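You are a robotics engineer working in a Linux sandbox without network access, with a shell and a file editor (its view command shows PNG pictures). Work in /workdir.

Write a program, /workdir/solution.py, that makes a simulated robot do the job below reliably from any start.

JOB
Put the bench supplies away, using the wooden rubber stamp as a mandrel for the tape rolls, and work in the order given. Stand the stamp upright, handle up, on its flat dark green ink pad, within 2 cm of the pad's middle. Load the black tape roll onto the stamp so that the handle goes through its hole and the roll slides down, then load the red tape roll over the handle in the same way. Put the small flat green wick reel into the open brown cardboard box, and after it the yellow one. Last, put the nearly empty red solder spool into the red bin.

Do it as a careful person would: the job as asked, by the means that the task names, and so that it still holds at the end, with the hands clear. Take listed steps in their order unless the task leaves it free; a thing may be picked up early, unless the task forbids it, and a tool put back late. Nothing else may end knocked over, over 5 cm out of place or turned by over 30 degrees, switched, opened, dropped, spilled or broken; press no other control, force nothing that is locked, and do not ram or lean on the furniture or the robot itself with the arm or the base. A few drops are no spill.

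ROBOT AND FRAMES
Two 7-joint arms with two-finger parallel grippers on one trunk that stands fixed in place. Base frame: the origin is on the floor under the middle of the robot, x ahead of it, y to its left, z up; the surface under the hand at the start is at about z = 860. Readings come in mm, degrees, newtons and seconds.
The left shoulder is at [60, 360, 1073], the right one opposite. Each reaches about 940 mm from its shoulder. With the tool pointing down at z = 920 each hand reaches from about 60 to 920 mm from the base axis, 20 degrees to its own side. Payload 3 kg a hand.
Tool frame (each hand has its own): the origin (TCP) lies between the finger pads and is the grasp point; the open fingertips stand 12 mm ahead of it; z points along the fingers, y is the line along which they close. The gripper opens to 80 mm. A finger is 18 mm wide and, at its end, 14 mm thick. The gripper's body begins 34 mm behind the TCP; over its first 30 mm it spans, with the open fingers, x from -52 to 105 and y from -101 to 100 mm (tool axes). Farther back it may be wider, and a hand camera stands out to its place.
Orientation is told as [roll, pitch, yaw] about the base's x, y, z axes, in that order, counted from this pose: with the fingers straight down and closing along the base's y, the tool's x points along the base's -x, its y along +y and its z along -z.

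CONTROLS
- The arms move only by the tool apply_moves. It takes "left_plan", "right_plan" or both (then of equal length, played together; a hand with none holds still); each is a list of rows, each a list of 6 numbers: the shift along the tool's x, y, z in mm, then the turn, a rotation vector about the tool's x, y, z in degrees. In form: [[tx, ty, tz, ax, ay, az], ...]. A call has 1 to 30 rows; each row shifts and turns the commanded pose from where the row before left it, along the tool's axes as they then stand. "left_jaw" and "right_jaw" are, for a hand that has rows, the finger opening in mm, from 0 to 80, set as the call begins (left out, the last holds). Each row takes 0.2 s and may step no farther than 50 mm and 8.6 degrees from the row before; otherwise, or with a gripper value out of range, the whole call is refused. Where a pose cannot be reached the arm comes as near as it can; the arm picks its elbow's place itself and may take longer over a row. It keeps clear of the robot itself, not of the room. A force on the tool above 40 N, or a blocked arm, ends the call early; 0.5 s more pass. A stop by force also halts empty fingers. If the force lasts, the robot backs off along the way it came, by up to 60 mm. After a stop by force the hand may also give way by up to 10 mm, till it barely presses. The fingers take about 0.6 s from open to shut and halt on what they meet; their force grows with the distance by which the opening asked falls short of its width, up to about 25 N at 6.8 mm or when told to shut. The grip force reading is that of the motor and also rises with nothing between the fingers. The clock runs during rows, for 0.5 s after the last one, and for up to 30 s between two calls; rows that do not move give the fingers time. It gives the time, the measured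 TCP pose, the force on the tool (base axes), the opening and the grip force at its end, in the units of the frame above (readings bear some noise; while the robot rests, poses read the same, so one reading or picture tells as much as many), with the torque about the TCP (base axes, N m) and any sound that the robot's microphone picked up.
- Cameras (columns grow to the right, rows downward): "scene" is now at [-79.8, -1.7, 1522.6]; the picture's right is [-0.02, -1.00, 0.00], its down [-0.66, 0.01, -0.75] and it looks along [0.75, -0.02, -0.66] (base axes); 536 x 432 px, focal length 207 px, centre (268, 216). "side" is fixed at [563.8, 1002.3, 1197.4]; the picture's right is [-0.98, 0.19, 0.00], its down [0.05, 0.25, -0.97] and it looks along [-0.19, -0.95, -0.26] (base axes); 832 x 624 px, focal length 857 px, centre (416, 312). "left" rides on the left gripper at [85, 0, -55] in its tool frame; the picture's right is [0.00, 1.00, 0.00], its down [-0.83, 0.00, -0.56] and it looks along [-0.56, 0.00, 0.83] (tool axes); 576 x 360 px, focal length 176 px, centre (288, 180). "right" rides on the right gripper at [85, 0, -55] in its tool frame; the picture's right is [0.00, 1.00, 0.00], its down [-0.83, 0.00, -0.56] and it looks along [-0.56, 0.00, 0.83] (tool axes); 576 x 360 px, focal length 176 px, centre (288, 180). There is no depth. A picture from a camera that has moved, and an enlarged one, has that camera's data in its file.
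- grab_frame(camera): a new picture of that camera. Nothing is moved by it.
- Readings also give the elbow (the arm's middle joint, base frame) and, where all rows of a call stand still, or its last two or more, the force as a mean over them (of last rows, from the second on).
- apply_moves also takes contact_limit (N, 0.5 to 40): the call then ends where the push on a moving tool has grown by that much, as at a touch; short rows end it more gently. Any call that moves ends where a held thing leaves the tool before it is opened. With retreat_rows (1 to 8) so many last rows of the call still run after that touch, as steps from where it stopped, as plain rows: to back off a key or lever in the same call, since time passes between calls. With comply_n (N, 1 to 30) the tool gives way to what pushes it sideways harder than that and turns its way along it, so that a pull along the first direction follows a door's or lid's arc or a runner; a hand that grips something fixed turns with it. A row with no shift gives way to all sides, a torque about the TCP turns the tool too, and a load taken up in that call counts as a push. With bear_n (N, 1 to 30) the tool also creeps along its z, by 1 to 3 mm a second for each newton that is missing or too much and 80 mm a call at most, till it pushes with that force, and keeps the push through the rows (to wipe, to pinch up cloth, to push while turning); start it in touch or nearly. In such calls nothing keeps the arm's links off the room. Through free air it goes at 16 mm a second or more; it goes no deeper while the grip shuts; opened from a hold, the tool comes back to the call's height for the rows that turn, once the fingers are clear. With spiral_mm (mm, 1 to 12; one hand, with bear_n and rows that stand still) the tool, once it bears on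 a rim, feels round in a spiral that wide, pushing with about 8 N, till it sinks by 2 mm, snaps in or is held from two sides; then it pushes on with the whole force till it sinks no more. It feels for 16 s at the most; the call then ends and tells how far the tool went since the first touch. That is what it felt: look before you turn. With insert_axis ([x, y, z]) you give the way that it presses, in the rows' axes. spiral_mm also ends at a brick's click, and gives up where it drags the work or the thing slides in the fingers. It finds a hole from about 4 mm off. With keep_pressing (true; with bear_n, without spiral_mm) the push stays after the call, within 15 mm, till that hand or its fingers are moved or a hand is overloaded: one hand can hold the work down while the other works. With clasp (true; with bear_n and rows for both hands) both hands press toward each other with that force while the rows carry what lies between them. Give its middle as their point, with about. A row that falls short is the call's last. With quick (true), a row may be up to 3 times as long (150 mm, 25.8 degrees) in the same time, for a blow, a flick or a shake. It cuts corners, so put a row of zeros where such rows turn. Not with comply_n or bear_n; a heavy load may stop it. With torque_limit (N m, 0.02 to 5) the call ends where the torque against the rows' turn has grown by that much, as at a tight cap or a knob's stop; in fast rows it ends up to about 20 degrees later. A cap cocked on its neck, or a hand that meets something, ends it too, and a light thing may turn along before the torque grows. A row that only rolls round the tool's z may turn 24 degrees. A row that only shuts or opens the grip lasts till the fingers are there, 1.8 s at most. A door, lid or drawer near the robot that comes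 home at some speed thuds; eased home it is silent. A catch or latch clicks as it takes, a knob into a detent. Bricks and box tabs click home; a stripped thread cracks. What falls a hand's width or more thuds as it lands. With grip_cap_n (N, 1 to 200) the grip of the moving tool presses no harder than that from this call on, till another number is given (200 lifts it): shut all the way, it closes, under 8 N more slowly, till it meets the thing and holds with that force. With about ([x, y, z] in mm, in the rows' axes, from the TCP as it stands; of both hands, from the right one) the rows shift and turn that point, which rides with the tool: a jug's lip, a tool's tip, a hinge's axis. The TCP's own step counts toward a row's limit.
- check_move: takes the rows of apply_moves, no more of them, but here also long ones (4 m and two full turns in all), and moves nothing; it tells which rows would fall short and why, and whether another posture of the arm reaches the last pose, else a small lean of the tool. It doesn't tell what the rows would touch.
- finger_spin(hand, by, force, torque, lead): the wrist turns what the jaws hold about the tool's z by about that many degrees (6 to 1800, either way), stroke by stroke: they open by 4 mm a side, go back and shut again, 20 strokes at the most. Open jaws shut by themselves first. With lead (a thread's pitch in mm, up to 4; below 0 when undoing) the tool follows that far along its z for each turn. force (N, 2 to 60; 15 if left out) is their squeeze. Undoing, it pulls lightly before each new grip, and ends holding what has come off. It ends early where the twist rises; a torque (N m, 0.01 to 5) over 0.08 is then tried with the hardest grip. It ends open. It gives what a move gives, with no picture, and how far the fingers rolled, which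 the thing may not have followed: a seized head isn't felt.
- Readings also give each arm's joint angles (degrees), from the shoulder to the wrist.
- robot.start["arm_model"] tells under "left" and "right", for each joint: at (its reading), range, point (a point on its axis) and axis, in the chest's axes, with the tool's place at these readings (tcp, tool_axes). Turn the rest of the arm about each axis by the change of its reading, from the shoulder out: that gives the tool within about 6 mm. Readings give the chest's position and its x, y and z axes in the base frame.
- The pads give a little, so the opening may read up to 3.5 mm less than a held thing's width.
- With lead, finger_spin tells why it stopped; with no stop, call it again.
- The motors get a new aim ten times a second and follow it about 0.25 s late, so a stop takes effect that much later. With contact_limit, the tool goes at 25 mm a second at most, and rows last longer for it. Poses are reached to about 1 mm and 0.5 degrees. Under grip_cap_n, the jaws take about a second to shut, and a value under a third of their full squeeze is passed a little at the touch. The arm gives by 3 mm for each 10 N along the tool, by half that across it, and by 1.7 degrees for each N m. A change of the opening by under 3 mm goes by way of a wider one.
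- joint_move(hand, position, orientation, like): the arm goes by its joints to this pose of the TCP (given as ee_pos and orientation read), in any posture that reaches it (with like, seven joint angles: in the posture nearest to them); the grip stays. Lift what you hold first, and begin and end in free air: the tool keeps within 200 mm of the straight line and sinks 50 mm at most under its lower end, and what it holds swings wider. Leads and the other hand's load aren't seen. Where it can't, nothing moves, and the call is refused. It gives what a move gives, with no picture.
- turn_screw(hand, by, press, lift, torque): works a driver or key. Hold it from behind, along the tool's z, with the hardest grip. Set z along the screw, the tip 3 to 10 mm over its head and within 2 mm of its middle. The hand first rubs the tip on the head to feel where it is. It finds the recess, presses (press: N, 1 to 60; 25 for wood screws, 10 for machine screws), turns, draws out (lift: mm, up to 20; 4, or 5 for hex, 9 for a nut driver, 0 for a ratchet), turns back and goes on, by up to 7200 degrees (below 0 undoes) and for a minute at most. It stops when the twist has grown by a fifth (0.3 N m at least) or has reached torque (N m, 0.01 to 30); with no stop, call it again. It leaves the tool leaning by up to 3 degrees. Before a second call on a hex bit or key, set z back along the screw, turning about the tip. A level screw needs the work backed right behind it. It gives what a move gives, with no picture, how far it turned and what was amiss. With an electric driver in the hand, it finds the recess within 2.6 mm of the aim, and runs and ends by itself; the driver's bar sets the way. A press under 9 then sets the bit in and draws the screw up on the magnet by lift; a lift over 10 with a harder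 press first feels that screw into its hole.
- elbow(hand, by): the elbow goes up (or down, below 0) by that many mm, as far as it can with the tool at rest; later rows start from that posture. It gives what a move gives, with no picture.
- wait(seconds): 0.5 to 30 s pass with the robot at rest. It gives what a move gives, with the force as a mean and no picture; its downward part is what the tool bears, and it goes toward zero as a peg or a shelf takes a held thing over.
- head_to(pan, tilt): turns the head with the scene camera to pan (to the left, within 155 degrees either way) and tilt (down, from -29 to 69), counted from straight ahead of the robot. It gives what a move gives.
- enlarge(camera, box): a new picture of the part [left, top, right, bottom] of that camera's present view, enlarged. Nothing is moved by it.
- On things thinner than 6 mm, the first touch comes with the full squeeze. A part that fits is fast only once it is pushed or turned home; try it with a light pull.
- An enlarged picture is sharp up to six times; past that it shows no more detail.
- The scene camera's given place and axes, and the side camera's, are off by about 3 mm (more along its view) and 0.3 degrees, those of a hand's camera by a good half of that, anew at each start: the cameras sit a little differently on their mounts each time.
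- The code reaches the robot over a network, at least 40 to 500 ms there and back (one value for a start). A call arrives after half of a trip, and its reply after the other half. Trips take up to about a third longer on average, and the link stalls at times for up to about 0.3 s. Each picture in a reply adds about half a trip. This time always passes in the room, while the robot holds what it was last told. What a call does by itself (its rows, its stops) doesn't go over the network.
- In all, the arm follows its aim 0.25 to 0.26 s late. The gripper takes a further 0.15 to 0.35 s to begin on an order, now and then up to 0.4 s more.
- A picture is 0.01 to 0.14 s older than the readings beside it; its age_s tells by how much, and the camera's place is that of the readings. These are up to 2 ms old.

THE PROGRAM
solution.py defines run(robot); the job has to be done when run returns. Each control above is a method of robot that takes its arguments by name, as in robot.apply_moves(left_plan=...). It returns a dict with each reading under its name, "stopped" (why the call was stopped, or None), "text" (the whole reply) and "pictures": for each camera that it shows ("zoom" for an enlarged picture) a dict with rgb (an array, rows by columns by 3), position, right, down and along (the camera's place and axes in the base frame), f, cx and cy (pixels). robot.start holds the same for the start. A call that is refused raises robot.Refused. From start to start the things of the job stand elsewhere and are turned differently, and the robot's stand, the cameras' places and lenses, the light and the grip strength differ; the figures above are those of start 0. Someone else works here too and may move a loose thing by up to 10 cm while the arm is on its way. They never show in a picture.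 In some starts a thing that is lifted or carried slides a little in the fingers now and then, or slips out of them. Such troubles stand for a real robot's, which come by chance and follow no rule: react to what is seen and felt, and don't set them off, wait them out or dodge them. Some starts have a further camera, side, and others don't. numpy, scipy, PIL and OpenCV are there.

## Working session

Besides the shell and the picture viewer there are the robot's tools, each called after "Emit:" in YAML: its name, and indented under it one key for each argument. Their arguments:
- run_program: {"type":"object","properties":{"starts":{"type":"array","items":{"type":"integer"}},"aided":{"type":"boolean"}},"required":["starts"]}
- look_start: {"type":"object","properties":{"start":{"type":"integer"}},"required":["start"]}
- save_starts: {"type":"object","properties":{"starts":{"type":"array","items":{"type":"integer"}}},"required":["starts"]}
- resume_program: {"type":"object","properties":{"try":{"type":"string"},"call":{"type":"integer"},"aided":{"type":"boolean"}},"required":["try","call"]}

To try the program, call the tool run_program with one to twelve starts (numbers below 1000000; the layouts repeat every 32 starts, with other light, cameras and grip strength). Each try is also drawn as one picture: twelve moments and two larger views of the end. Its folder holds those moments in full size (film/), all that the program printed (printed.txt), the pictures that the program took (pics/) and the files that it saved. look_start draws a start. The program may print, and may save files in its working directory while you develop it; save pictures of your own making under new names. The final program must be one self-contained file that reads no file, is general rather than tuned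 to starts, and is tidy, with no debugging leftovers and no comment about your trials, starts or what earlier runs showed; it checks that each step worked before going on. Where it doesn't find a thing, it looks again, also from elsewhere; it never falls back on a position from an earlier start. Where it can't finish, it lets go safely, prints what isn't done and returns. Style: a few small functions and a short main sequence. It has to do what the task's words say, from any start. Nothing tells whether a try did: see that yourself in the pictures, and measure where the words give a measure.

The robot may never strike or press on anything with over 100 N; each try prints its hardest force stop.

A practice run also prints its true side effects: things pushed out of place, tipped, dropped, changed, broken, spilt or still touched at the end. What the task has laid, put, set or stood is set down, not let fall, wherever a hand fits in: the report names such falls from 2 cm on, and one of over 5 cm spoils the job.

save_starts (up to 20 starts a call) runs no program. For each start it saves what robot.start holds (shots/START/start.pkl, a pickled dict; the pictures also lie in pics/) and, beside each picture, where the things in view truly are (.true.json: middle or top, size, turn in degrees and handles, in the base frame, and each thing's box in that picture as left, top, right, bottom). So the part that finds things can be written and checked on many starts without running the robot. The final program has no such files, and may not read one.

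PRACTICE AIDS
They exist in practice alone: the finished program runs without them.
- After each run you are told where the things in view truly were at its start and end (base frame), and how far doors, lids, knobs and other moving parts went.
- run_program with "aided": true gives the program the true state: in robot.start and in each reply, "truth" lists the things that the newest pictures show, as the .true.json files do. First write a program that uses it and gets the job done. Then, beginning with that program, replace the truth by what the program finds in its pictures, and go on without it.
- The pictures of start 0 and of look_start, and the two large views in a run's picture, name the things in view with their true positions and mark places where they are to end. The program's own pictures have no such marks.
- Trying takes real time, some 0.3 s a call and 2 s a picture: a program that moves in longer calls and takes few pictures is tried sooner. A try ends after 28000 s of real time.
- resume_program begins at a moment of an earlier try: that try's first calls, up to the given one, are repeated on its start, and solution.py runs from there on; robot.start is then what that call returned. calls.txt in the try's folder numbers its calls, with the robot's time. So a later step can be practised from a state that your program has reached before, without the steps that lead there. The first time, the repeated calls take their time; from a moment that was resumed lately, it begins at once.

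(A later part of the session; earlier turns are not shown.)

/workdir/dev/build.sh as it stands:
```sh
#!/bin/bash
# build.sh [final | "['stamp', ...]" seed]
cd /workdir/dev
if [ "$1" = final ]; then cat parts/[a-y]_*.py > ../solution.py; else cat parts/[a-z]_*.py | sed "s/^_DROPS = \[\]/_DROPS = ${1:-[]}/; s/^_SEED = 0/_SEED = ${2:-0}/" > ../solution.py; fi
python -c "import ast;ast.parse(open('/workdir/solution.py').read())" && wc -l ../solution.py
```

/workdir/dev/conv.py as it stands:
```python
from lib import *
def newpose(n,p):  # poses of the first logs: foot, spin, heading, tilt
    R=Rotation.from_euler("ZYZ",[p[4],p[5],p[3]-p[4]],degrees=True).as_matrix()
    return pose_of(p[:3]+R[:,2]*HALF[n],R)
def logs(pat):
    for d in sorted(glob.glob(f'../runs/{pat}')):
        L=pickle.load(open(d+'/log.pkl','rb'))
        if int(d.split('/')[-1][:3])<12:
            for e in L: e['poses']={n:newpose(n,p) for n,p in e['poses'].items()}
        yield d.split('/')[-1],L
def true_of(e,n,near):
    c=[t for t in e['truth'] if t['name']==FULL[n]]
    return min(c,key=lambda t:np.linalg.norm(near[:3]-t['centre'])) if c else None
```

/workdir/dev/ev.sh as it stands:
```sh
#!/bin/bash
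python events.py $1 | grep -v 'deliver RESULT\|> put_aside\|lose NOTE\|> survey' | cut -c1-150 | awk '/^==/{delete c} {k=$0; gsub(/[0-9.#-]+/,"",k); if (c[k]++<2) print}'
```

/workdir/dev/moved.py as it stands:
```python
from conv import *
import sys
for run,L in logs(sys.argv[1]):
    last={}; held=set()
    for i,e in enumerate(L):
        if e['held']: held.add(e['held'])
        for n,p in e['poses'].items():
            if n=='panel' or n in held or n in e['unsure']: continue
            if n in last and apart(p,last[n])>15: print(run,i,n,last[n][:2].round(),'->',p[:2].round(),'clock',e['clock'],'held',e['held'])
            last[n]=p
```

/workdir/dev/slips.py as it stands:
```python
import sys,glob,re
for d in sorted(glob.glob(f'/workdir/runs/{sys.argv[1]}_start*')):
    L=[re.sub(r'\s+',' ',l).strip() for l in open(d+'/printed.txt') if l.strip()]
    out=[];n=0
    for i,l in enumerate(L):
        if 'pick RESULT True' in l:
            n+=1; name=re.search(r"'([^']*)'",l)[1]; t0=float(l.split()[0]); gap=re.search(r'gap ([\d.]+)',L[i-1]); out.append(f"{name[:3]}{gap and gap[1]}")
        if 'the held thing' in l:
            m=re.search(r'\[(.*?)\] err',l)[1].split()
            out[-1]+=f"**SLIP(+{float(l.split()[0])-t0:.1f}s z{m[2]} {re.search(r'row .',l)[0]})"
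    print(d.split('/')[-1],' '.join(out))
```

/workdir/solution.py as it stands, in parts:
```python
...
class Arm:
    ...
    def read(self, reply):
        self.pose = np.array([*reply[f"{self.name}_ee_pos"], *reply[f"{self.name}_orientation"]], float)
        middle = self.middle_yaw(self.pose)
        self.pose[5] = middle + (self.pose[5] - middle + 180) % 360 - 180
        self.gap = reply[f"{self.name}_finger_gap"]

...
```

Emit:
run_program:
  starts: [192,194,198,199,202,205,208,210,211,213]
  aided: true

```text
start 192: the program ran to its end; ended at 245 s after 152 calls; force stops 0; side effects: none; picture: runs/027_start192/film.png
truly, at the start (base frame, mm): rubber stamp middle [493.0, 160.0, 890.0], turned 42.0 degrees; ink pad middle [664.0, 125.0, 865.0], turned -131.0 degrees; insulating tape middle [463.0, 448.0, 869.0], turned -30.0 degrees; insulating tape middle [663.0, 340.0, 869.0], turned 86.0 degrees; desoldering wick reel middle [613.0, -29.0, 864.0], turned -27.0 degrees; shipping box middle [490.0, -91.0, 880.0], turned 67.0 degrees; desoldering wick reel middle [538.0, 70.0, 864.0], turned -177.0 degrees; nearly empty solder spool middle [522.0, -288.0, 881.0], turned 32.0 degrees; reject bin middle [636.0, -392.0, 877.0], turned 173.0 degrees; hold-down bar middle [808.0, 241.0, 944.0], slid to -0.1 (shut 0.0, open 14.0); solar panel middle [872.0, 243.0, 918.0], turned -90.0 degrees; soldering pallet middle [872.0, 243.0, 914.0], turned -90.0 degrees; belt switch middle [775.0, -295.0, 924.0], turned to 50.0 degrees (shut 0.0, open 100.0)
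truly, at the end (base frame, mm): rubber stamp middle [664.0, 125.0, 900.0], turned 66.0 degrees; ink pad middle [664.0, 125.0, 865.0], turned -131.0 degrees; insulating tape middle [661.0, 125.0, 893.0], turned -28.0 degrees; insulating tape middle [665.0, 124.0, 912.0], turned 78.0 degrees; desoldering wick reel middle [490.0, -92.0, 868.0], turned -21.0 degrees; shipping box middle [490.0, -91.0, 880.0], turned 67.0 degrees; desoldering wick reel middle [492.0, -91.0, 877.0], turned 160.0 degrees; nearly empty solder spool middle [636.0, -394.0, 885.0], turned 117.0 degrees; reject bin middle [636.0, -392.0, 877.0], turned 173.0 degrees; main switch middle [775.0, -515.0, 923.0], turned to 90.0 degrees (shut 0.0, open 90.0); emergency stop button middle [775.0, -580.0, 939.0], slid to 0.0 (shut 0.0, open 8.0); reset button middle [775.0, -460.0, 917.0], slid to -0.0 (shut 0.0, open 4.0); clamp switch middle [775.0, -405.0, 924.0], turned to 0.0 degrees (shut 0.0, open 90.0); stopper switch middle [775.0, -350.0, 924.0], turned to 0.0 degrees (shut 0.0, open 90.0)
truly, parts that move: hold-down bar slides from 0 (shut) to 14 (open) mm: -0.1 at the start, -0.1 to -0.1 on the way, -0.1 at the end; belt switch turns from 0 (shut) to 100 (open) degrees: 50 at the start, 50 to 50 on the way, 50 at the end; clamp switch turns from 0 (shut) to 90 (open) degrees: 0 at the start, 0 to 0 on the way, 0 at the end; stopper switch turns from 0 (shut) to 90 (open) degrees: 0 at the start, 0 to 0 on the way, 0 at the end; reset button slides from 0 (shut) to 4 (open) mm: -0 at the start, -0 to -0 on the way, -0 at the end; main switch turns from 0 (shut) to 90 (open) degrees: 90 at the start, 90 to 90 on the way, 90 at the end; emergency stop button slides from 0 (shut) to 8 (open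) mm: 0 at the start, 0 to 0 on the way, 0 at the end; dross drawer slides from 0 (shut) to 42 (open) mm: 0 at the start, 0 to 0 on the way, 0 at the end

start 194: the program ran to its end; ended at 273 s after 156 calls; force stops 0; side effects: none; picture: runs/027_start194/film.png
truly, at the start (base frame, mm): rubber stamp middle [505.0, 164.0, 890.0], turned 43.0 degrees; ink pad middle [632.0, 59.0, 865.0], turned 13.0 degrees; insulating tape middle [620.0, 162.0, 869.0], turned -9.0 degrees; insulating tape middle [498.0, 411.0, 869.0], turned 48.0 degrees; desoldering wick reel middle [644.0, -37.0, 864.0], turned 5.0 degrees; shipping box middle [455.0, -309.0, 880.0], turned -9.0 degrees; desoldering wick reel middle [498.0, -96.0, 864.0], turned 74.0 degrees; nearly empty solder spool middle [478.0, -202.0, 881.0], turned 76.0 degrees; reject bin middle [525.0, -506.0, 877.0], turned 157.0 degrees; hold-down bar middle [758.0, 191.0, 944.0], slid to -0.1 (shut 0.0, open 14.0); belt switch middle [725.0, -345.0, 924.0], turned to 50.0 degrees (shut 0.0, open 100.0); solar panel middle [822.0, 193.0, 918.0], turned -90.0 degrees; soldering pallet middle [822.0, 193.0, 914.0], turned -90.0 degrees; stopper switch middle [725.0, -400.0, 924.0], turned to 0.0 degrees (shut 0.0, open 90.0); clamp switch middle [725.0, -455.0, 924.0], turned to 0.0 degrees (shut 0.0, open 90.0); reset button middle [725.0, -510.0, 917.0], slid to -0.0 (shut 0.0, open 4.0)
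truly, at the end (base frame, mm): rubber stamp middle [634.0, 59.0, 900.0], turned 48.0 degrees; ink pad middle [632.0, 59.0, 865.0], turned 13.0 degrees; insulating tape middle [632.0, 59.0, 893.0], turned -18.0 degrees; insulating tape middle [635.0, 60.0, 912.0], turned 37.0 degrees; desoldering wick reel middle [454.0, -311.0, 868.0], turned 7.0 degrees; shipping box middle [455.0, -309.0, 880.0], turned -9.0 degrees; desoldering wick reel middle [456.0, -308.0, 877.0], turned 94.0 degrees; nearly empty solder spool middle [524.0, -507.0, 885.0], turned 90.0 degrees; reject bin middle [525.0, -506.0, 877.0], turned 157.0 degrees; clamp switch middle [725.0, -455.0, 924.0], turned to 0.0 degrees (shut 0.0, open 90.0); reset button middle [725.0, -510.0, 917.0], slid to -0.0 (shut 0.0, open 4.0); stopper switch middle [725.0, -400.0, 924.0], turned to 0.0 degrees (shut 0.0, open 90.0); main switch middle [725.0, -565.0, 923.0], turned to 90.0 degrees (shut 0.0, open 90.0); emergency stop button middle [725.0, -630.0, 939.0], slid to 0.0 (shut 0.0, open 8.0); belt switch middle [725.0, -345.0, 924.0], turned to 50.0 degrees (shut 0.0, open 100.0)
truly, parts that move: hold-down bar slides from 0 (shut) to 14 (open) mm: -0.1 at the start, -0.1 to -0.1 on the way, -0.1 at the end; belt switch turns from 0 (shut) to 100 (open) degrees: 50 at the start, 50 to 50 on the way, 50 at the end; stopper switch turns from 0 (shut) to 90 (open) degrees: 0 at the start, 0 to 0 on the way, 0 at the end; clamp switch turns from 0 (shut) to 90 (open) degrees: 0 at the start, 0 to 0 on the way, 0 at the end; reset button slides from 0 (shut) to 4 (open) mm: -0 at the start, -0 to -0 on the way, -0 at the end; main switch turns from 0 (shut) to 90 (open) degrees: 90 at the start, 90 to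 90 on the way, 90 at the end; emergency stop button slides from 0 (shut) to 8 (open) mm: 0 at the start, 0 to 0 on the way, 0 at the end; dross drawer slides from 0 (shut) to 42 (open) mm: 0 at the start, 0 to 0 on the way, 0 at the end

start 198: the program ran to its end; ended at 233 s after 140 calls; force stops 0; side effects: none; picture: runs/027_start198/film.png
truly, at the start (base frame, mm): rubber stamp middle [724.0, -57.0, 890.0], turned -138.0 degrees; ink pad middle [666.0, 103.0, 865.0], turned 92.0 degrees; insulating tape middle [511.0, 308.0, 869.0], turned -161.0 degrees; insulating tape middle [692.0, 324.0, 869.0], turned -106.0 degrees; desoldering wick reel middle [657.0, -6.0, 864.0], turned -110.0 degrees; shipping box middle [719.0, -260.0, 880.0], turned -177.0 degrees; desoldering wick reel middle [551.0, 18.0, 864.0], turned 58.0 degrees; nearly empty solder spool middle [580.0, -147.0, 881.0], turned 157.0 degrees; reject bin middle [569.0, -413.0, 877.0], turned 116.0 degrees; belt switch middle [825.0, -345.0, 924.0], turned to 50.0 degrees (shut 0.0, open 100.0); hold-down bar middle [858.0, 191.0, 944.0], slid to -0.1 (shut 0.0, open 14.0); stopper switch middle [825.0, -400.0, 924.0], turned to 0.0 degrees (shut 0.0, open 90.0); stopper rod middle [871.0, 256.0, 917.0], slid to -0.0 (shut 0.0, open 28.0); clamp switch middle [825.0, -455.0, 924.0], turned to 0.0 degrees (shut 0.0, open 90.0)
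truly, at the end (base frame, mm): rubber stamp middle [667.0, 104.0, 900.0], turned -137.0 degrees; ink pad middle [666.0, 103.0, 865.0], turned 92.0 degrees; insulating tape middle [665.0, 103.0, 893.0], turned -161.0 degrees; insulating tape middle [668.0, 103.0, 912.0], turned -105.0 degrees; desoldering wick reel middle [720.0, -261.0, 868.0], turned -36.0 degrees; shipping box middle [719.0, -260.0, 880.0], turned -177.0 degrees; desoldering wick reel middle [718.0, -258.0, 877.0], turned 110.0 degrees; nearly empty solder spool middle [569.0, -412.0, 885.0], turned 91.0 degrees; reject bin middle [569.0, -413.0, 877.0], turned 116.0 degrees
truly, parts that move: belt switch turns from 0 (shut) to 100 (open) degrees: 50 at the start, 50 to 50 on the way, 50 at the end; hold-down bar slides from 0 (shut) to 14 (open) mm: -0.1 at the start, -0.1 to -0.1 on the way, -0.1 at the end; stopper switch turns from 0 (shut) to 90 (open) degrees: 0 at the start, 0 to 0 on the way, 0 at the end; stopper rod slides from 0 (shut) to 28 (open) mm: -0 at the start, -0 to -0 on the way, -0 at the end; clamp switch turns from 0 (shut) to 90 (open) degrees: 0 at the start, 0 to 0 on the way, 0 at the end; reset button slides from 0 (shut) to 4 (open) mm: -0 at the start, -0 to -0 on the way, -0 at the end; main switch turns from 0 (shut) to 90 (open) degrees: 90 at the start, 90 to 90 on the way, 90 at the end; dross drawer slides from 0 (shut) to 42 (open) mm: 0 at the start, 0 to 0 on the way, 0 at the end

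start 199: the program ran to its end; ended at 198 s after 138 calls; force stops 0; side effects: none; picture: runs/027_start199/film.png
truly, at the start (base frame, mm): rubber stamp middle [572.0, -25.0, 890.0], turned -174.0 degrees; ink pad middle [545.0, 234.0, 865.0], turned -3.0 degrees; insulating tape middle [684.0, 216.0, 869.0], turned -80.0 degrees; insulating tape middle [580.0, 377.0, 869.0], turned -66.0 degrees; desoldering wick reel middle [663.0, -23.0, 864.0], turned 105.0 degrees; shipping box middle [645.0, -201.0, 880.0], turned -20.0 degrees; desoldering wick reel middle [463.0, -279.0, 864.0], turned 156.0 degrees; nearly empty solder spool middle [458.0, -158.0, 881.0], turned -106.0 degrees; reject bin middle [568.0, -469.0, 877.0], turned 63.0 degrees; belt switch middle [775.0, -345.0, 924.0], turned to 50.0 degrees (shut 0.0, open 100.0); hold-down bar middle [808.0, 191.0, 944.0], slid to -0.1 (shut 0.0, open 14.0); stopper switch middle [775.0, -400.0, 924.0], turned to 0.0 degrees (shut 0.0, open 90.0); clamp switch middle [775.0, -455.0, 924.0], turned to 0.0 degrees (shut 0.0, open 90.0); stopper rod middle [821.0, 256.0, 917.0], slid to -0.0 (shut 0.0, open 28.0); reset button middle [775.0, -510.0, 917.0], slid to -0.0 (shut 0.0, open 4.0); solar panel middle [872.0, 193.0, 918.0], turned -90.0 degrees
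truly, at the end (base frame, mm): rubber stamp middle [545.0, 235.0, 900.0], turned -175.0 degrees; ink pad middle [545.0, 234.0, 865.0], turned -3.0 degrees; insulating tape middle [542.0, 235.0, 893.0], turned -81.0 degrees; insulating tape middle [544.0, 234.0, 912.0], turned -67.0 degrees; desoldering wick reel middle [645.0, -201.0, 868.0], turned 122.0 degrees; shipping box middle [645.0, -201.0, 880.0], turned -20.0 degrees; desoldering wick reel middle [645.0, -200.0, 877.0], turned 151.0 degrees; nearly empty solder spool middle [569.0, -470.0, 885.0], turned -129.0 degrees; reject bin middle [568.0, -469.0, 877.0], turned 63.0 degrees; clamp switch middle [775.0, -455.0, 924.0], turned to 0.0 degrees (shut 0.0, open 90.0); reset button middle [775.0, -510.0, 917.0], slid to -0.0 (shut 0.0, open 4.0); stopper switch middle [775.0, -400.0, 924.0], turned to 0.0 degrees (shut 0.0, open 90.0); main switch middle [775.0, -565.0, 923.0], turned to 90.0 degrees (shut 0.0, open 90.0); emergency stop button middle [775.0, -630.0, 939.0], slid to 0.0 (shut 0.0, open 8.0); belt switch middle [775.0, -345.0, 924.0], turned to 50.0 degrees (shut 0.0, open 100.0)
truly, parts that move: belt switch turns from 0 (shut) to 100 (open) degrees: 50 at the start, 50 to 50 on the way, 50 at the end; hold-down bar slides from 0 (shut) to 14 (open) mm: -0.1 at the start, -0.1 to -0.1 on the way, -0.1 at the end; stopper switch turns from 0 (shut) to 90 (open) degrees: 0 at the start, 0 to 0 on the way, 0 at the end; clamp switch turns from 0 (shut) to 90 (open) degrees: 0 at the start, 0 to 0 on the way, 0 at the end; stopper rod slides from 0 (shut) to 28 (open) mm: -0 at the start, -0 to -0 on the way, -0 at the end; reset button slides from 0 (shut) to 4 (open) mm: -0 at the start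, -0 to -0 on the way, -0 at the end; main switch turns from 0 (shut) to 90 (open) degrees: 90 at the start, 90 to 90 on the way, 90 at the end; emergency stop button slides from 0 (shut) to 8 (open) mm: 0 at the start, 0 to 0 on the way, 0 at the end

start 202: the program ran to its end; ended at 245 s after 145 calls; force stops 0; side effects: none; picture: runs/027_start202/film.png
truly, at the start (base frame, mm): rubber stamp middle [694.0, 69.0, 890.0], turned -44.0 degrees; ink pad middle [560.0, 146.0, 865.0], turned 129.0 degrees; insulating tape middle [660.0, 407.0, 869.0], turned 139.0 degrees; insulating tape middle [633.0, 241.0, 869.0], turned -10.0 degrees; desoldering wick reel middle [702.0, 142.0, 864.0], turned 30.0 degrees; shipping box middle [678.0, -95.0, 880.0], turned 180.0 degrees; desoldering wick reel middle [601.0, 46.0, 864.0], turned 16.0 degrees; nearly empty solder spool middle [668.0, -187.0, 881.0], turned -96.0 degrees; reject bin middle [653.0, -429.0, 877.0], turned -107.0 degrees; hold-down bar middle [858.0, 241.0, 944.0], slid to -0.1 (shut 0.0, open 14.0); belt switch middle [825.0, -295.0, 924.0], turned to 50.0 degrees (shut 0.0, open 100.0); stopper switch middle [825.0, -350.0, 924.0], turned to 0.0 degrees (shut 0.0, open 90.0)
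truly, at the end (base frame, mm): rubber stamp middle [561.0, 146.0, 900.0], turned -42.0 degrees; ink pad middle [560.0, 146.0, 865.0], turned 129.0 degrees; insulating tape middle [558.0, 146.0, 893.0], turned 140.0 degrees; insulating tape middle [562.0, 147.0, 912.0], turned -3.0 degrees; desoldering wick reel middle [679.0, -94.0, 868.0], turned -124.0 degrees; shipping box middle [678.0, -95.0, 880.0], turned 179.0 degrees; desoldering wick reel middle [679.0, -96.0, 877.0], turned 99.0 degrees; nearly empty solder spool middle [656.0, -429.0, 885.0], turned -170.0 degrees; reject bin middle [653.0, -429.0, 877.0], turned -107.0 degrees
truly, parts that move: hold-down bar slides from 0 (shut) to 14 (open) mm: -0.1 at the start, -0.1 to -0.1 on the way, -0.1 at the end; belt switch turns from 0 (shut) to 100 (open) degrees: 50 at the start, 50 to 50 on the way, 50 at the end; stopper switch turns from 0 (shut) to 90 (open) degrees: 0 at the start, 0 to 0 on the way, 0 at the end; clamp switch turns from 0 (shut) to 90 (open) degrees: 0 at the start, 0 to 0 on the way, 0 at the end; reset button slides from 0 (shut) to 4 (open) mm: -0 at the start, -0 to -0 on the way, -0 at the end; main switch turns from 0 (shut) to 90 (open) degrees: 90 at the start, 90 to 90 on the way, 90 at the end; emergency stop button slides from 0 (shut) to 8 (open) mm: 0 at the start, 0 to 0 on the way, 0 at the end; stopper rod slides from 0 (shut) to 28 (open) mm: -0 at the start, -0 to -0 on the way, -0 at the end

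start 205: the program ran to its end; ended at 214 s after 146 calls; force stops 0; side effects: none; picture: runs/027_start205/film.png
truly, at the start (base frame, mm): rubber stamp middle [479.0, 210.0, 890.0], turned -91.0 degrees; ink pad middle [695.0, 72.0, 865.0], turned -112.0 degrees; insulating tape middle [605.0, 161.0, 869.0], turned 161.0 degrees; insulating tape middle [694.0, -20.0, 869.0], turned 175.0 degrees; desoldering wick reel middle [558.0, -78.0, 864.0], turned 43.0 degrees; shipping box middle [515.0, -223.0, 880.0], turned -22.0 degrees; desoldering wick reel middle [467.0, 13.0, 864.0], turned -75.0 degrees; nearly empty solder spool middle [596.0, -357.0, 881.0], turned -80.0 degrees; reject bin middle [549.0, -466.0, 877.0], turned -95.0 degrees; hold-down bar middle [808.0, 141.0, 944.0], slid to -0.1 (shut 0.0, open 14.0); belt switch middle [775.0, -395.0, 924.0], turned to 50.0 degrees (shut 0.0, open 100.0); stopper switch middle [775.0, -450.0, 924.0], turned to 0.0 degrees (shut 0.0, open 90.0); solar panel middle [872.0, 143.0, 918.0], turned -90.0 degrees; soldering pallet middle [872.0, 143.0, 914.0], turned -90.0 degrees
truly, at the end (base frame, mm): rubber stamp middle [695.0, 70.0, 900.0], turned -99.0 degrees; ink pad middle [695.0, 72.0, 865.0], turned -112.0 degrees; insulating tape middle [693.0, 71.0, 893.0], turned 161.0 degrees; insulating tape middle [694.0, 68.0, 912.0], turned 93.0 degrees; desoldering wick reel middle [514.0, -224.0, 868.0], turned 63.0 degrees; shipping box middle [515.0, -223.0, 880.0], turned -22.0 degrees; desoldering wick reel middle [516.0, -223.0, 877.0], turned -76.0 degrees; nearly empty solder spool middle [549.0, -468.0, 885.0], turned -112.0 degrees; reject bin middle [549.0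, -466.0, 877.0], turned -95.0 degrees; clamp switch middle [775.0, -505.0, 924.0], turned to 0.0 degrees (shut 0.0, open 90.0); stopper switch middle [775.0, -450.0, 924.0], turned to 0.0 degrees (shut 0.0, open 90.0); belt switch middle [775.0, -395.0, 924.0], turned to 50.0 degrees (shut 0.0, open 100.0); reset button middle [775.0, -560.0, 917.0], slid to -0.0 (shut 0.0, open 4.0); main switch middle [775.0, -615.0, 923.0], turned to 90.0 degrees (shut 0.0, open 90.0)
truly, parts that move: hold-down bar slides from 0 (shut) to 14 (open) mm: -0.1 at the start, -0.1 to -0.1 on the way, -0.1 at the end; belt switch turns from 0 (shut) to 100 (open) degrees: 50 at the start, 50 to 50 on the way, 50 at the end; stopper switch turns from 0 (shut) to 90 (open) degrees: 0 at the start, 0 to 0 on the way, 0 at the end; clamp switch turns from 0 (shut) to 90 (open) degrees: 0 at the start, 0 to 0 on the way, 0 at the end; reset button slides from 0 (shut) to 4 (open) mm: -0 at the start, -0 to -0 on the way, -0 at the end; main switch turns from 0 (shut) to 90 (open) degrees: 90 at the start, 90 to 90 on the way, 90 at the end; spares cupboard door turns from 0 (shut) to 110 (open) degrees: 0 at the start, 0 to 0 on the way, 0 at the end; dross drawer slides from 0 (shut) to 42 (open) mm: 0 at the start, 0 to 0 on the way, 0 at the end

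start 208: the program ran to its end; ended at 274 s after 139 calls; force stops 0; side effects: none; picture: runs/027_start208/film.png
truly, at the start (base frame, mm): rubber stamp middle [504.0, -177.0, 890.0], turned -128.0 degrees; ink pad middle [595.0, 299.0, 865.0], turned 77.0 degrees; insulating tape middle [747.0, 306.0, 869.0], turned 174.0 degrees; insulating tape middle [709.0, 45.0, 869.0], turned -138.0 degrees; desoldering wick reel middle [585.0, 22.0, 864.0], turned 158.0 degrees; shipping box middle [750.0, -248.0, 880.0], turned -82.0 degrees; desoldering wick reel middle [623.0, 148.0, 864.0], turned -103.0 degrees; nearly empty solder spool middle [549.0, -261.0, 881.0], turned 17.0 degrees; reject bin middle [624.0, -579.0, 877.0], turned -22.0 degrees; hold-down bar middle [858.0, 191.0, 944.0], slid to -0.1 (shut 0.0, open 14.0); belt switch middle [825.0, -345.0, 924.0], turned to 50.0 degrees (shut 0.0, open 100.0); stopper switch middle [825.0, -400.0, 924.0], turned to 0.0 degrees (shut 0.0, open 90.0); clamp switch middle [825.0, -455.0, 924.0], turned to 0.0 degrees (shut 0.0, open 90.0); solar panel middle [922.0, 193.0, 918.0], turned -90.0 degrees; soldering pallet middle [922.0, 193.0, 914.0], turned -90.0 degrees
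truly, at the end (base frame, mm): rubber stamp middle [594.0, 299.0, 900.0], turned -128.0 degrees; ink pad middle [595.0, 299.0, 865.0], turned 77.0 degrees; insulating tape middle [593.0, 298.0, 893.0], turned 175.0 degrees; insulating tape middle [596.0, 298.0, 912.0], turned -139.0 degrees; desoldering wick reel middle [749.0, -248.0, 868.0], turned 138.0 degrees; shipping box middle [750.0, -248.0, 880.0], turned -82.0 degrees; desoldering wick reel middle [751.0, -247.0, 877.0], turned -107.0 degrees; nearly empty solder spool middle [628.0, -582.0, 885.0], turned 76.0 degrees; reject bin middle [624.0, -579.0, 877.0], turned -23.0 degrees
truly, parts that move: hold-down bar slides from 0 (shut) to 14 (open) mm: -0.1 at the start, -0.1 to -0.1 on the way, -0.1 at the end; belt switch turns from 0 (shut) to 100 (open) degrees: 50 at the start, 50 to 50 on the way, 50 at the end; stopper switch turns from 0 (shut) to 90 (open) degrees: 0 at the start, 0 to 0 on the way, 0 at the end; clamp switch turns from 0 (shut) to 90 (open) degrees: 0 at the start, 0 to 0 on the way, 0 at the end; reset button slides from 0 (shut) to 4 (open) mm: -0 at the start, -0 to -0 on the way, -0 at the end; main switch turns from 0 (shut) to 90 (open) degrees: 90 at the start, 90 to 90 on the way, 90 at the end; dross drawer slides from 0 (shut) to 42 (open) mm: 0 at the start, 0 to 0 on the way, 0 at the end; test button slides from 0 (shut) to 4 (open) mm: -0 at the start, -0 to -0 on the way, -0 at the end

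start 210: the program ran to its end; ended at 217 s after 144 calls; force stops 0; side effects: none; picture: runs/027_start210/film.png
truly, at the start (base frame, mm): rubber stamp middle [511.0, 336.0, 890.0], turned 125.0 degrees; ink pad middle [686.0, 211.0, 865.0], turned -2.0 degrees; insulating tape middle [644.0, 313.0, 869.0], turned 109.0 degrees; insulating tape middle [494.0, 77.0, 869.0], turned 144.0 degrees; desoldering wick reel middle [693.0, -45.0, 864.0], turned -157.0 degrees; shipping box middle [626.0, 102.0, 880.0], turned 92.0 degrees; desoldering wick reel middle [472.0, -12.0, 864.0], turned -141.0 degrees; nearly empty solder spool middle [546.0, -121.0, 881.0], turned -94.0 degrees; reject bin middle [593.0, -321.0, 877.0], turned -142.0 degrees; hold-down bar middle [808.0, 241.0, 944.0], slid to -0.1 (shut 0.0, open 14.0); belt switch middle [775.0, -295.0, 924.0], turned to 50.0 degrees (shut 0.0, open 100.0); solar panel middle [872.0, 243.0, 918.0], turned -90.0 degrees; soldering pallet middle [872.0, 243.0, 914.0], turned -90.0 degrees; stopper switch middle [775.0, -350.0, 924.0], turned to 0.0 degrees (shut 0.0, open 90.0); clamp switch middle [775.0, -405.0, 924.0], turned to 0.0 degrees (shut 0.0, open 90.0)
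truly, at the end (base frame, mm): rubber stamp middle [685.0, 210.0, 900.0], turned 179.0 degrees; ink pad middle [686.0, 211.0, 865.0], turned -2.0 degrees; insulating tape middle [683.0, 208.0, 893.0], turned -159.0 degrees; insulating tape middle [687.0, 211.0, 912.0], turned -20.0 degrees; desoldering wick reel middle [625.0, 101.0, 868.0], turned -101.0 degrees; shipping box middle [626.0, 102.0, 880.0], turned 92.0 degrees; desoldering wick reel middle [628.0, 103.0, 877.0], turned -101.0 degrees; nearly empty solder spool middle [593.0, -322.0, 885.0], turned -116.0 degrees; reject bin middle [593.0, -321.0, 877.0], turned -142.0 degrees; main switch middle [775.0, -515.0, 923.0], turned to 90.0 degrees (shut 0.0, open 90.0); emergency stop button middle [775.0, -580.0, 939.0], slid to 0.0 (shut 0.0, open 8.0); reset button middle [775.0, -460.0, 917.0], slid to -0.0 (shut 0.0, open 4.0); clamp switch middle [775.0, -405.0, 924.0], turned to 0.0 degrees (shut 0.0, open 90.0); stopper switch middle [775.0, -350.0, 924.0], turned to 0.0 degrees (shut 0.0, open 90.0)
truly, parts that move: hold-down bar slides from 0 (shut) to 14 (open) mm: -0.1 at the start, -0.1 to -0.1 on the way, -0.1 at the end; belt switch turns from 0 (shut) to 100 (open) degrees: 50 at the start, 50 to 50 on the way, 50 at the end; stopper switch turns from 0 (shut) to 90 (open) degrees: 0 at the start, 0 to 0 on the way, 0 at the end; clamp switch turns from 0 (shut) to 90 (open) degrees: 0 at the start, 0 to 0 on the way, 0 at the end; reset button slides from 0 (shut) to 4 (open) mm: -0 at the start, -0 to -0 on the way, -0 at the end; main switch turns from 0 (shut) to 90 (open) degrees: 90 at the start, 90 to 90 on the way, 90 at the end; emergency stop button slides from 0 (shut) to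 8 (open) mm: 0 at the start, 0 to 0 on the way, 0 at the end; rear brass brush turns from 0 (shut) to 360 (open) degrees: 0 at the start, 0 to 0 on the way, 0 at the end

start 211: the program ran to its end; ended at 209 s after 136 calls; force stops 0; side effects: none; picture: runs/027_start211/film.png
truly, at the start (base frame, mm): rubber stamp middle [629.0, 43.0, 890.0], turned -128.0 degrees; ink pad middle [689.0, 168.0, 865.0], turned 62.0 degrees; insulating tape middle [472.0, 299.0, 869.0], turned 54.0 degrees; insulating tape middle [632.0, 340.0, 869.0], turned 12.0 degrees; desoldering wick reel middle [660.0, -110.0, 864.0], turned -109.0 degrees; shipping box middle [545.0, -178.0, 880.0], turned -5.0 degrees; desoldering wick reel middle [459.0, 148.0, 864.0], turned -137.0 degrees; nearly empty solder spool middle [584.0, -272.0, 881.0], turned -90.0 degrees; reject bin middle [630.0, -435.0, 877.0], turned 109.0 degrees; belt switch middle [775.0, -345.0, 924.0], turned to 50.0 degrees (shut 0.0, open 100.0); stopper switch middle [775.0, -400.0, 924.0], turned to 0.0 degrees (shut 0.0, open 90.0); hold-down bar middle [808.0, 191.0, 944.0], slid to -0.1 (shut 0.0, open 14.0); clamp switch middle [775.0, -455.0, 924.0], turned to 0.0 degrees (shut 0.0, open 90.0); reset button middle [775.0, -510.0, 917.0], slid to -0.0 (shut 0.0, open 4.0); solar panel middle [872.0, 193.0, 918.0], turned -90.0 degrees; soldering pallet middle [872.0, 193.0, 914.0], turned -90.0 degrees
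truly, at the end (base frame, mm): rubber stamp middle [690.0, 168.0, 900.0], turned 87.0 degrees; ink pad middle [689.0, 168.0, 865.0], turned 62.0 degrees; insulating tape middle [691.0, 169.0, 893.0], turned 54.0 degrees; insulating tape middle [689.0, 165.0, 912.0], turned 10.0 degrees; desoldering wick reel middle [545.0, -179.0, 868.0], turned -42.0 degrees; shipping box middle [545.0, -178.0, 880.0], turned -5.0 degrees; desoldering wick reel middle [546.0, -177.0, 877.0], turned -148.0 degrees; nearly empty solder spool middle [630.0, -434.0, 885.0], turned -127.0 degrees; reject bin middle [630.0, -435.0, 877.0], turned 109.0 degrees; clamp switch middle [775.0, -455.0, 924.0], turned to 0.0 degrees (shut 0.0, open 90.0); reset button middle [775.0, -510.0, 917.0], slid to -0.0 (shut 0.0, open 4.0); stopper switch middle [775.0, -400.0, 924.0], turned to 0.0 degrees (shut 0.0, open 90.0); main switch middle [775.0, -565.0, 923.0], turned to 90.0 degrees (shut 0.0, open 90.0); emergency stop button middle [775.0, -630.0, 939.0], slid to 0.0 (shut 0.0, open 8.0); belt switch middle [775.0, -345.0, 924.0], turned to 50.0 degrees (shut 0.0, open 100.0)
truly, parts that move: belt switch turns from 0 (shut) to 100 (open) degrees: 50 at the start, 50 to 50 on the way, 50 at the end; stopper switch turns from 0 (shut) to 90 (open) degrees: 0 at the start, 0 to 0 on the way, 0 at the end; hold-down bar slides from 0 (shut) to 14 (open) mm: -0.1 at the start, -0.1 to -0.1 on the way, -0.1 at the end; clamp switch turns from 0 (shut) to 90 (open) degrees: 0 at the start, 0 to 0 on the way, 0 at the end; reset button slides from 0 (shut) to 4 (open) mm: -0 at the start, -0 to -0 on the way, -0 at the end; main switch turns from 0 (shut) to 90 (open) degrees: 90 at the start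, 90 to 90 on the way, 90 at the end; emergency stop button slides from 0 (shut) to 8 (open) mm: 0 at the start, 0 to 0 on the way, 0 at the end; test button slides from 0 (shut) to 4 (open) mm: -0 at the start, -0 to -0 on the way, -0 at the end

start 213: the program ran to its end; ended at 204 s after 131 calls; force stops 0; side effects: none; picture: runs/027_start213/film.png
truly, at the start (base frame, mm): rubber stamp middle [535.0, -44.0, 890.0], turned 60.0 degrees; ink pad middle [655.0, 25.0, 865.0], turned -61.0 degrees; insulating tape middle [648.0, 359.0, 869.0], turned -151.0 degrees; insulating tape middle [488.0, 270.0, 869.0], turned -97.0 degrees; desoldering wick reel middle [565.0, -269.0, 864.0], turned -81.0 degrees; shipping box middle [687.0, -233.0, 880.0], turned -95.0 degrees; desoldering wick reel middle [458.0, 58.0, 864.0], turned 13.0 degrees; nearly empty solder spool middle [471.0, -344.0, 881.0], turned 86.0 degrees; reject bin middle [611.0, -529.0, 877.0], turned 47.0 degrees; hold-down bar middle [808.0, 141.0, 944.0], slid to -0.1 (shut 0.0, open 14.0); solar panel middle [872.0, 143.0, 918.0], turned -90.0 degrees; soldering pallet middle [872.0, 143.0, 914.0], turned -90.0 degrees; belt switch middle [775.0, -395.0, 924.0], turned to 50.0 degrees (shut 0.0, open 100.0); stopper switch middle [775.0, -450.0, 924.0], turned to 0.0 degrees (shut 0.0, open 90.0); clamp switch middle [775.0, -505.0, 924.0], turned to 0.0 degrees (shut 0.0, open 90.0); reset button middle [775.0, -560.0, 917.0], slid to -0.0 (shut 0.0, open 4.0)
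truly, at the end (base frame, mm): rubber stamp middle [655.0, 26.0, 900.0], turned 60.0 degrees; ink pad middle [655.0, 25.0, 865.0], turned -61.0 degrees; insulating tape middle [654.0, 26.0, 893.0], turned -152.0 degrees; insulating tape middle [657.0, 27.0, 912.0], turned -98.0 degrees; desoldering wick reel middle [684.0, -234.0, 868.0], turned -55.0 degrees; shipping box middle [687.0, -233.0, 880.0], turned -95.0 degrees; desoldering wick reel middle [689.0, -233.0, 877.0], turned 10.0 degrees; nearly empty solder spool middle [613.0, -530.0, 885.0], turned 51.0 degrees; reject bin middle [611.0, -529.0, 877.0], turned 47.0 degrees; clamp switch middle [775.0, -505.0, 924.0], turned to 0.0 degrees (shut 0.0, open 90.0); stopper switch middle [775.0, -450.0, 924.0], turned to 0.0 degrees (shut 0.0, open 90.0); belt switch middle [775.0, -395.0, 924.0], turned to 50.0 degrees (shut 0.0, open 100.0); reset button middle [775.0, -560.0, 917.0], slid to -0.0 (shut 0.0, open 4.0); main switch middle [775.0, -615.0, 923.0], turned to 90.0 degrees (shut 0.0, open 90.0)
truly, parts that move: hold-down bar slides from 0 (shut) to 14 (open) mm: -0.1 at the start, -0.1 to -0.1 on the way, -0.1 at the end; belt switch turns from 0 (shut) to 100 (open) degrees: 50 at the start, 50 to 50 on the way, 50 at the end; stopper switch turns from 0 (shut) to 90 (open) degrees: 0 at the start, 0 to 0 on the way, 0 at the end; clamp switch turns from 0 (shut) to 90 (open) degrees: 0 at the start, 0 to 0 on the way, 0 at the end; reset button slides from 0 (shut) to 4 (open) mm: -0 at the start, -0 to -0 on the way, -0 at the end; main switch turns from 0 (shut) to 90 (open) degrees: 90 at the start, 90 to 90 on the way, 90 at the end; dross drawer slides from 0 (shut) to 42 (open) mm: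 0 at the start, 0 to 0 on the way, 0 at the end; spares cupboard door turns from 0 (shut) to 110 (open) degrees: 0 at the start, 0 to 0 on the way, 0 at the end
```

```bash
cd /workdir/dev; ./ev.sh 027 | cut -c1-170 | head -40; python slips.py 027; python moved.py '027_*'; ./build.sh final; python -m pyflakes ../solution.py 2>&1 | head; awk 'length>120' ../solution.py; grep -n "#" ../solution.py | grep -v "# ----" | cut -c1-150; grep -n "open(\|print(\|truth\|pickle" ../solution.py
```

```text
== 027_start192 244.6  END cpu 35 looks 46 attempts 7
   red tape #19 |  101.6 move l [715.4 126.3 979. 0. 0.1 1.8] err [-20.1 82.2 0.8 0.3 0.3 -0.1] gap 0.2 F [-0.2, -0.9, 0.1] {'step': 30} STOP stopped 
== 027_start194 272.4  END cpu 36 looks 42 attempts 6
   red tape #22 | BIGERR  136.9 notice (aside) stamp ERR [2. 5.3 0.5] tilt 0/0
== 027_start198 232.5  END cpu 38 looks 43 attempts 6
== 027_start199 197.8  END cpu 34 looks 40 attempts 6
== 027_start202 244.4  END cpu 37 looks 43 attempts 6
   spool #38 | BIGERR  219.8 notice (aside) box ERR [-0.8 6.3 0. ] tilt 0/0
== 027_start205 213.6  END cpu 31 looks 40 attempts 6
== 027_start208 273.5  END cpu 37 looks 39 attempts 6
== 027_start210 216.6  END cpu 38 looks 43 attempts 6
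== 027_start211 209.1  END cpu 35 looks 41 attempts 6
== 027_start213 204.2  END cpu 34 looks 39 attempts 6
   green reel #25 | BIGERR  129.8 notice (aside) box ERR [ 5.3 -0.2 0. ] tilt 0/0
027_start192 sta11.3 bla61.4 red61.2**SLIP(+4.2s z979. row 7) red59.4 gre43.9 yel44.1 spo60.8
027_start194 sta11.2 bla59.4 red60.6 gre44.2 yel44.6 spo59.8
027_start198 sta11.3 bla60.0 red59.5 gre43.7 yel44.8 spo59.0
027_start199 sta10.9 bla60.7 red60.5 gre43.9 yel44.0 spo61.4
027_start202 sta11.5 bla61.5 red60.6 gre44.7 yel44.3 spo60.0
027_start205 sta11.3 bla60.6 red59.8 gre44.0 yel44.6 spo60.2
027_start208 sta11.2 bla59.8 red59.2 gre44.1 yel44.8 spo58.8
027_start210 sta11.1 bla61.1 red61.3 gre44.3 yel44.0 spo61.2
027_start211 sta11.5 bla59.2 red60.5 gre43.7 yel44.7 spo60.3
027_start213 sta11.3 bla61.1 red60.8 gre44.0 yel44.6 spo60.1
1028 ../solution.py
python3.13: No module named pyflakes
22:# What goes where, how high over the bench that bears it, and how far off its middle it may be.
27:# The grasp point over the thing's foot, its width there, the fingers' opening and force, the hand's greatest lean.
71:# Each shape is a list of convex parts with their colours, the first in the colour that is looked for.
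91:# The fixed equipment and the free bench before it, counted from under the panel's emergency stop.
92:EQUIPMENT = [block((-55, 55), (-110, 320), (0, 52)),      # control panel
93:             block((-16, 16), (45, 305), (0, 80)),        # its switches
94:             block((-22, 22), (-22, 22), (0, 93)),        # emergency stop
95:             block((25, 160), (355, 1400), (0, 95)),      # conveyor
96:             block((-35, 25), (775, 910), (0, 90)),       # air cylinders and hoses
97:             block((-90, -40), (1215, 1265), (0, 900))]   # post
263:        stray = self.seen * (0.2 if self.colour == "dark" else 1)  # the bench's slots and shadows are dark too
329:    if free:  # what has nothing else to lie on lies on the bench
412:        self.missed = deque(maxlen=3)  # poses that it lately failed to get to
525:        self.pitch = np.degrees(np.arctan2(x, -z))  # of the hand, when the thing is upright
562:        self.missing = set(THINGS)  # to be looked for
563:        self.unsure = set()         # may lie in any way
833:    cell.poses[name] = before  # from so low the view is too flat to measure by
1022:            print("Not found:", ", ".join(sorted(cell.missing)))
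1028:        print(f"Not done: {step.thing} to {step.target}")
```

```bash
cd /workdir; python - <<'EOF'
import ast,re,collections
src=open('solution.py').read(); t=ast.parse(src)
names=set()
for n in ast.walk(t):
    if isinstance(n,(ast.FunctionDef,ast.ClassDef)): names.add(n.name)
    if isinstance(n,ast.Name) and isinstance(n.ctx,ast.Store): names.add(n.id)
    if isinstance(n,ast.Attribute) and isinstance(n.ctx,ast.Store): names.add(n.attr)
    if isinstance(n,(ast.Import,ast.ImportFrom)): names|={a.asname or a.name for a in n.names}
print('used once:',[n for n in names if len(re.findall(r'\b'+n+r'\b',src))<2])
print(sorted(((f.end_lineno-f.lineno+1,f.name) for f in ast.walk(t) if isinstance(f,ast.FunctionDef)),reverse=True)[:6])
EOF
md5sum solution.py
```

```text
used once: ['run']
[(23, 'search'), (22, 'move'), (21, 'put_aside'), (21, 'deliver'), (20, 'plan_grasp'), (20, 'approach')]
1ea54068153b3a8875ba885d25cb10b6  solution.py
```

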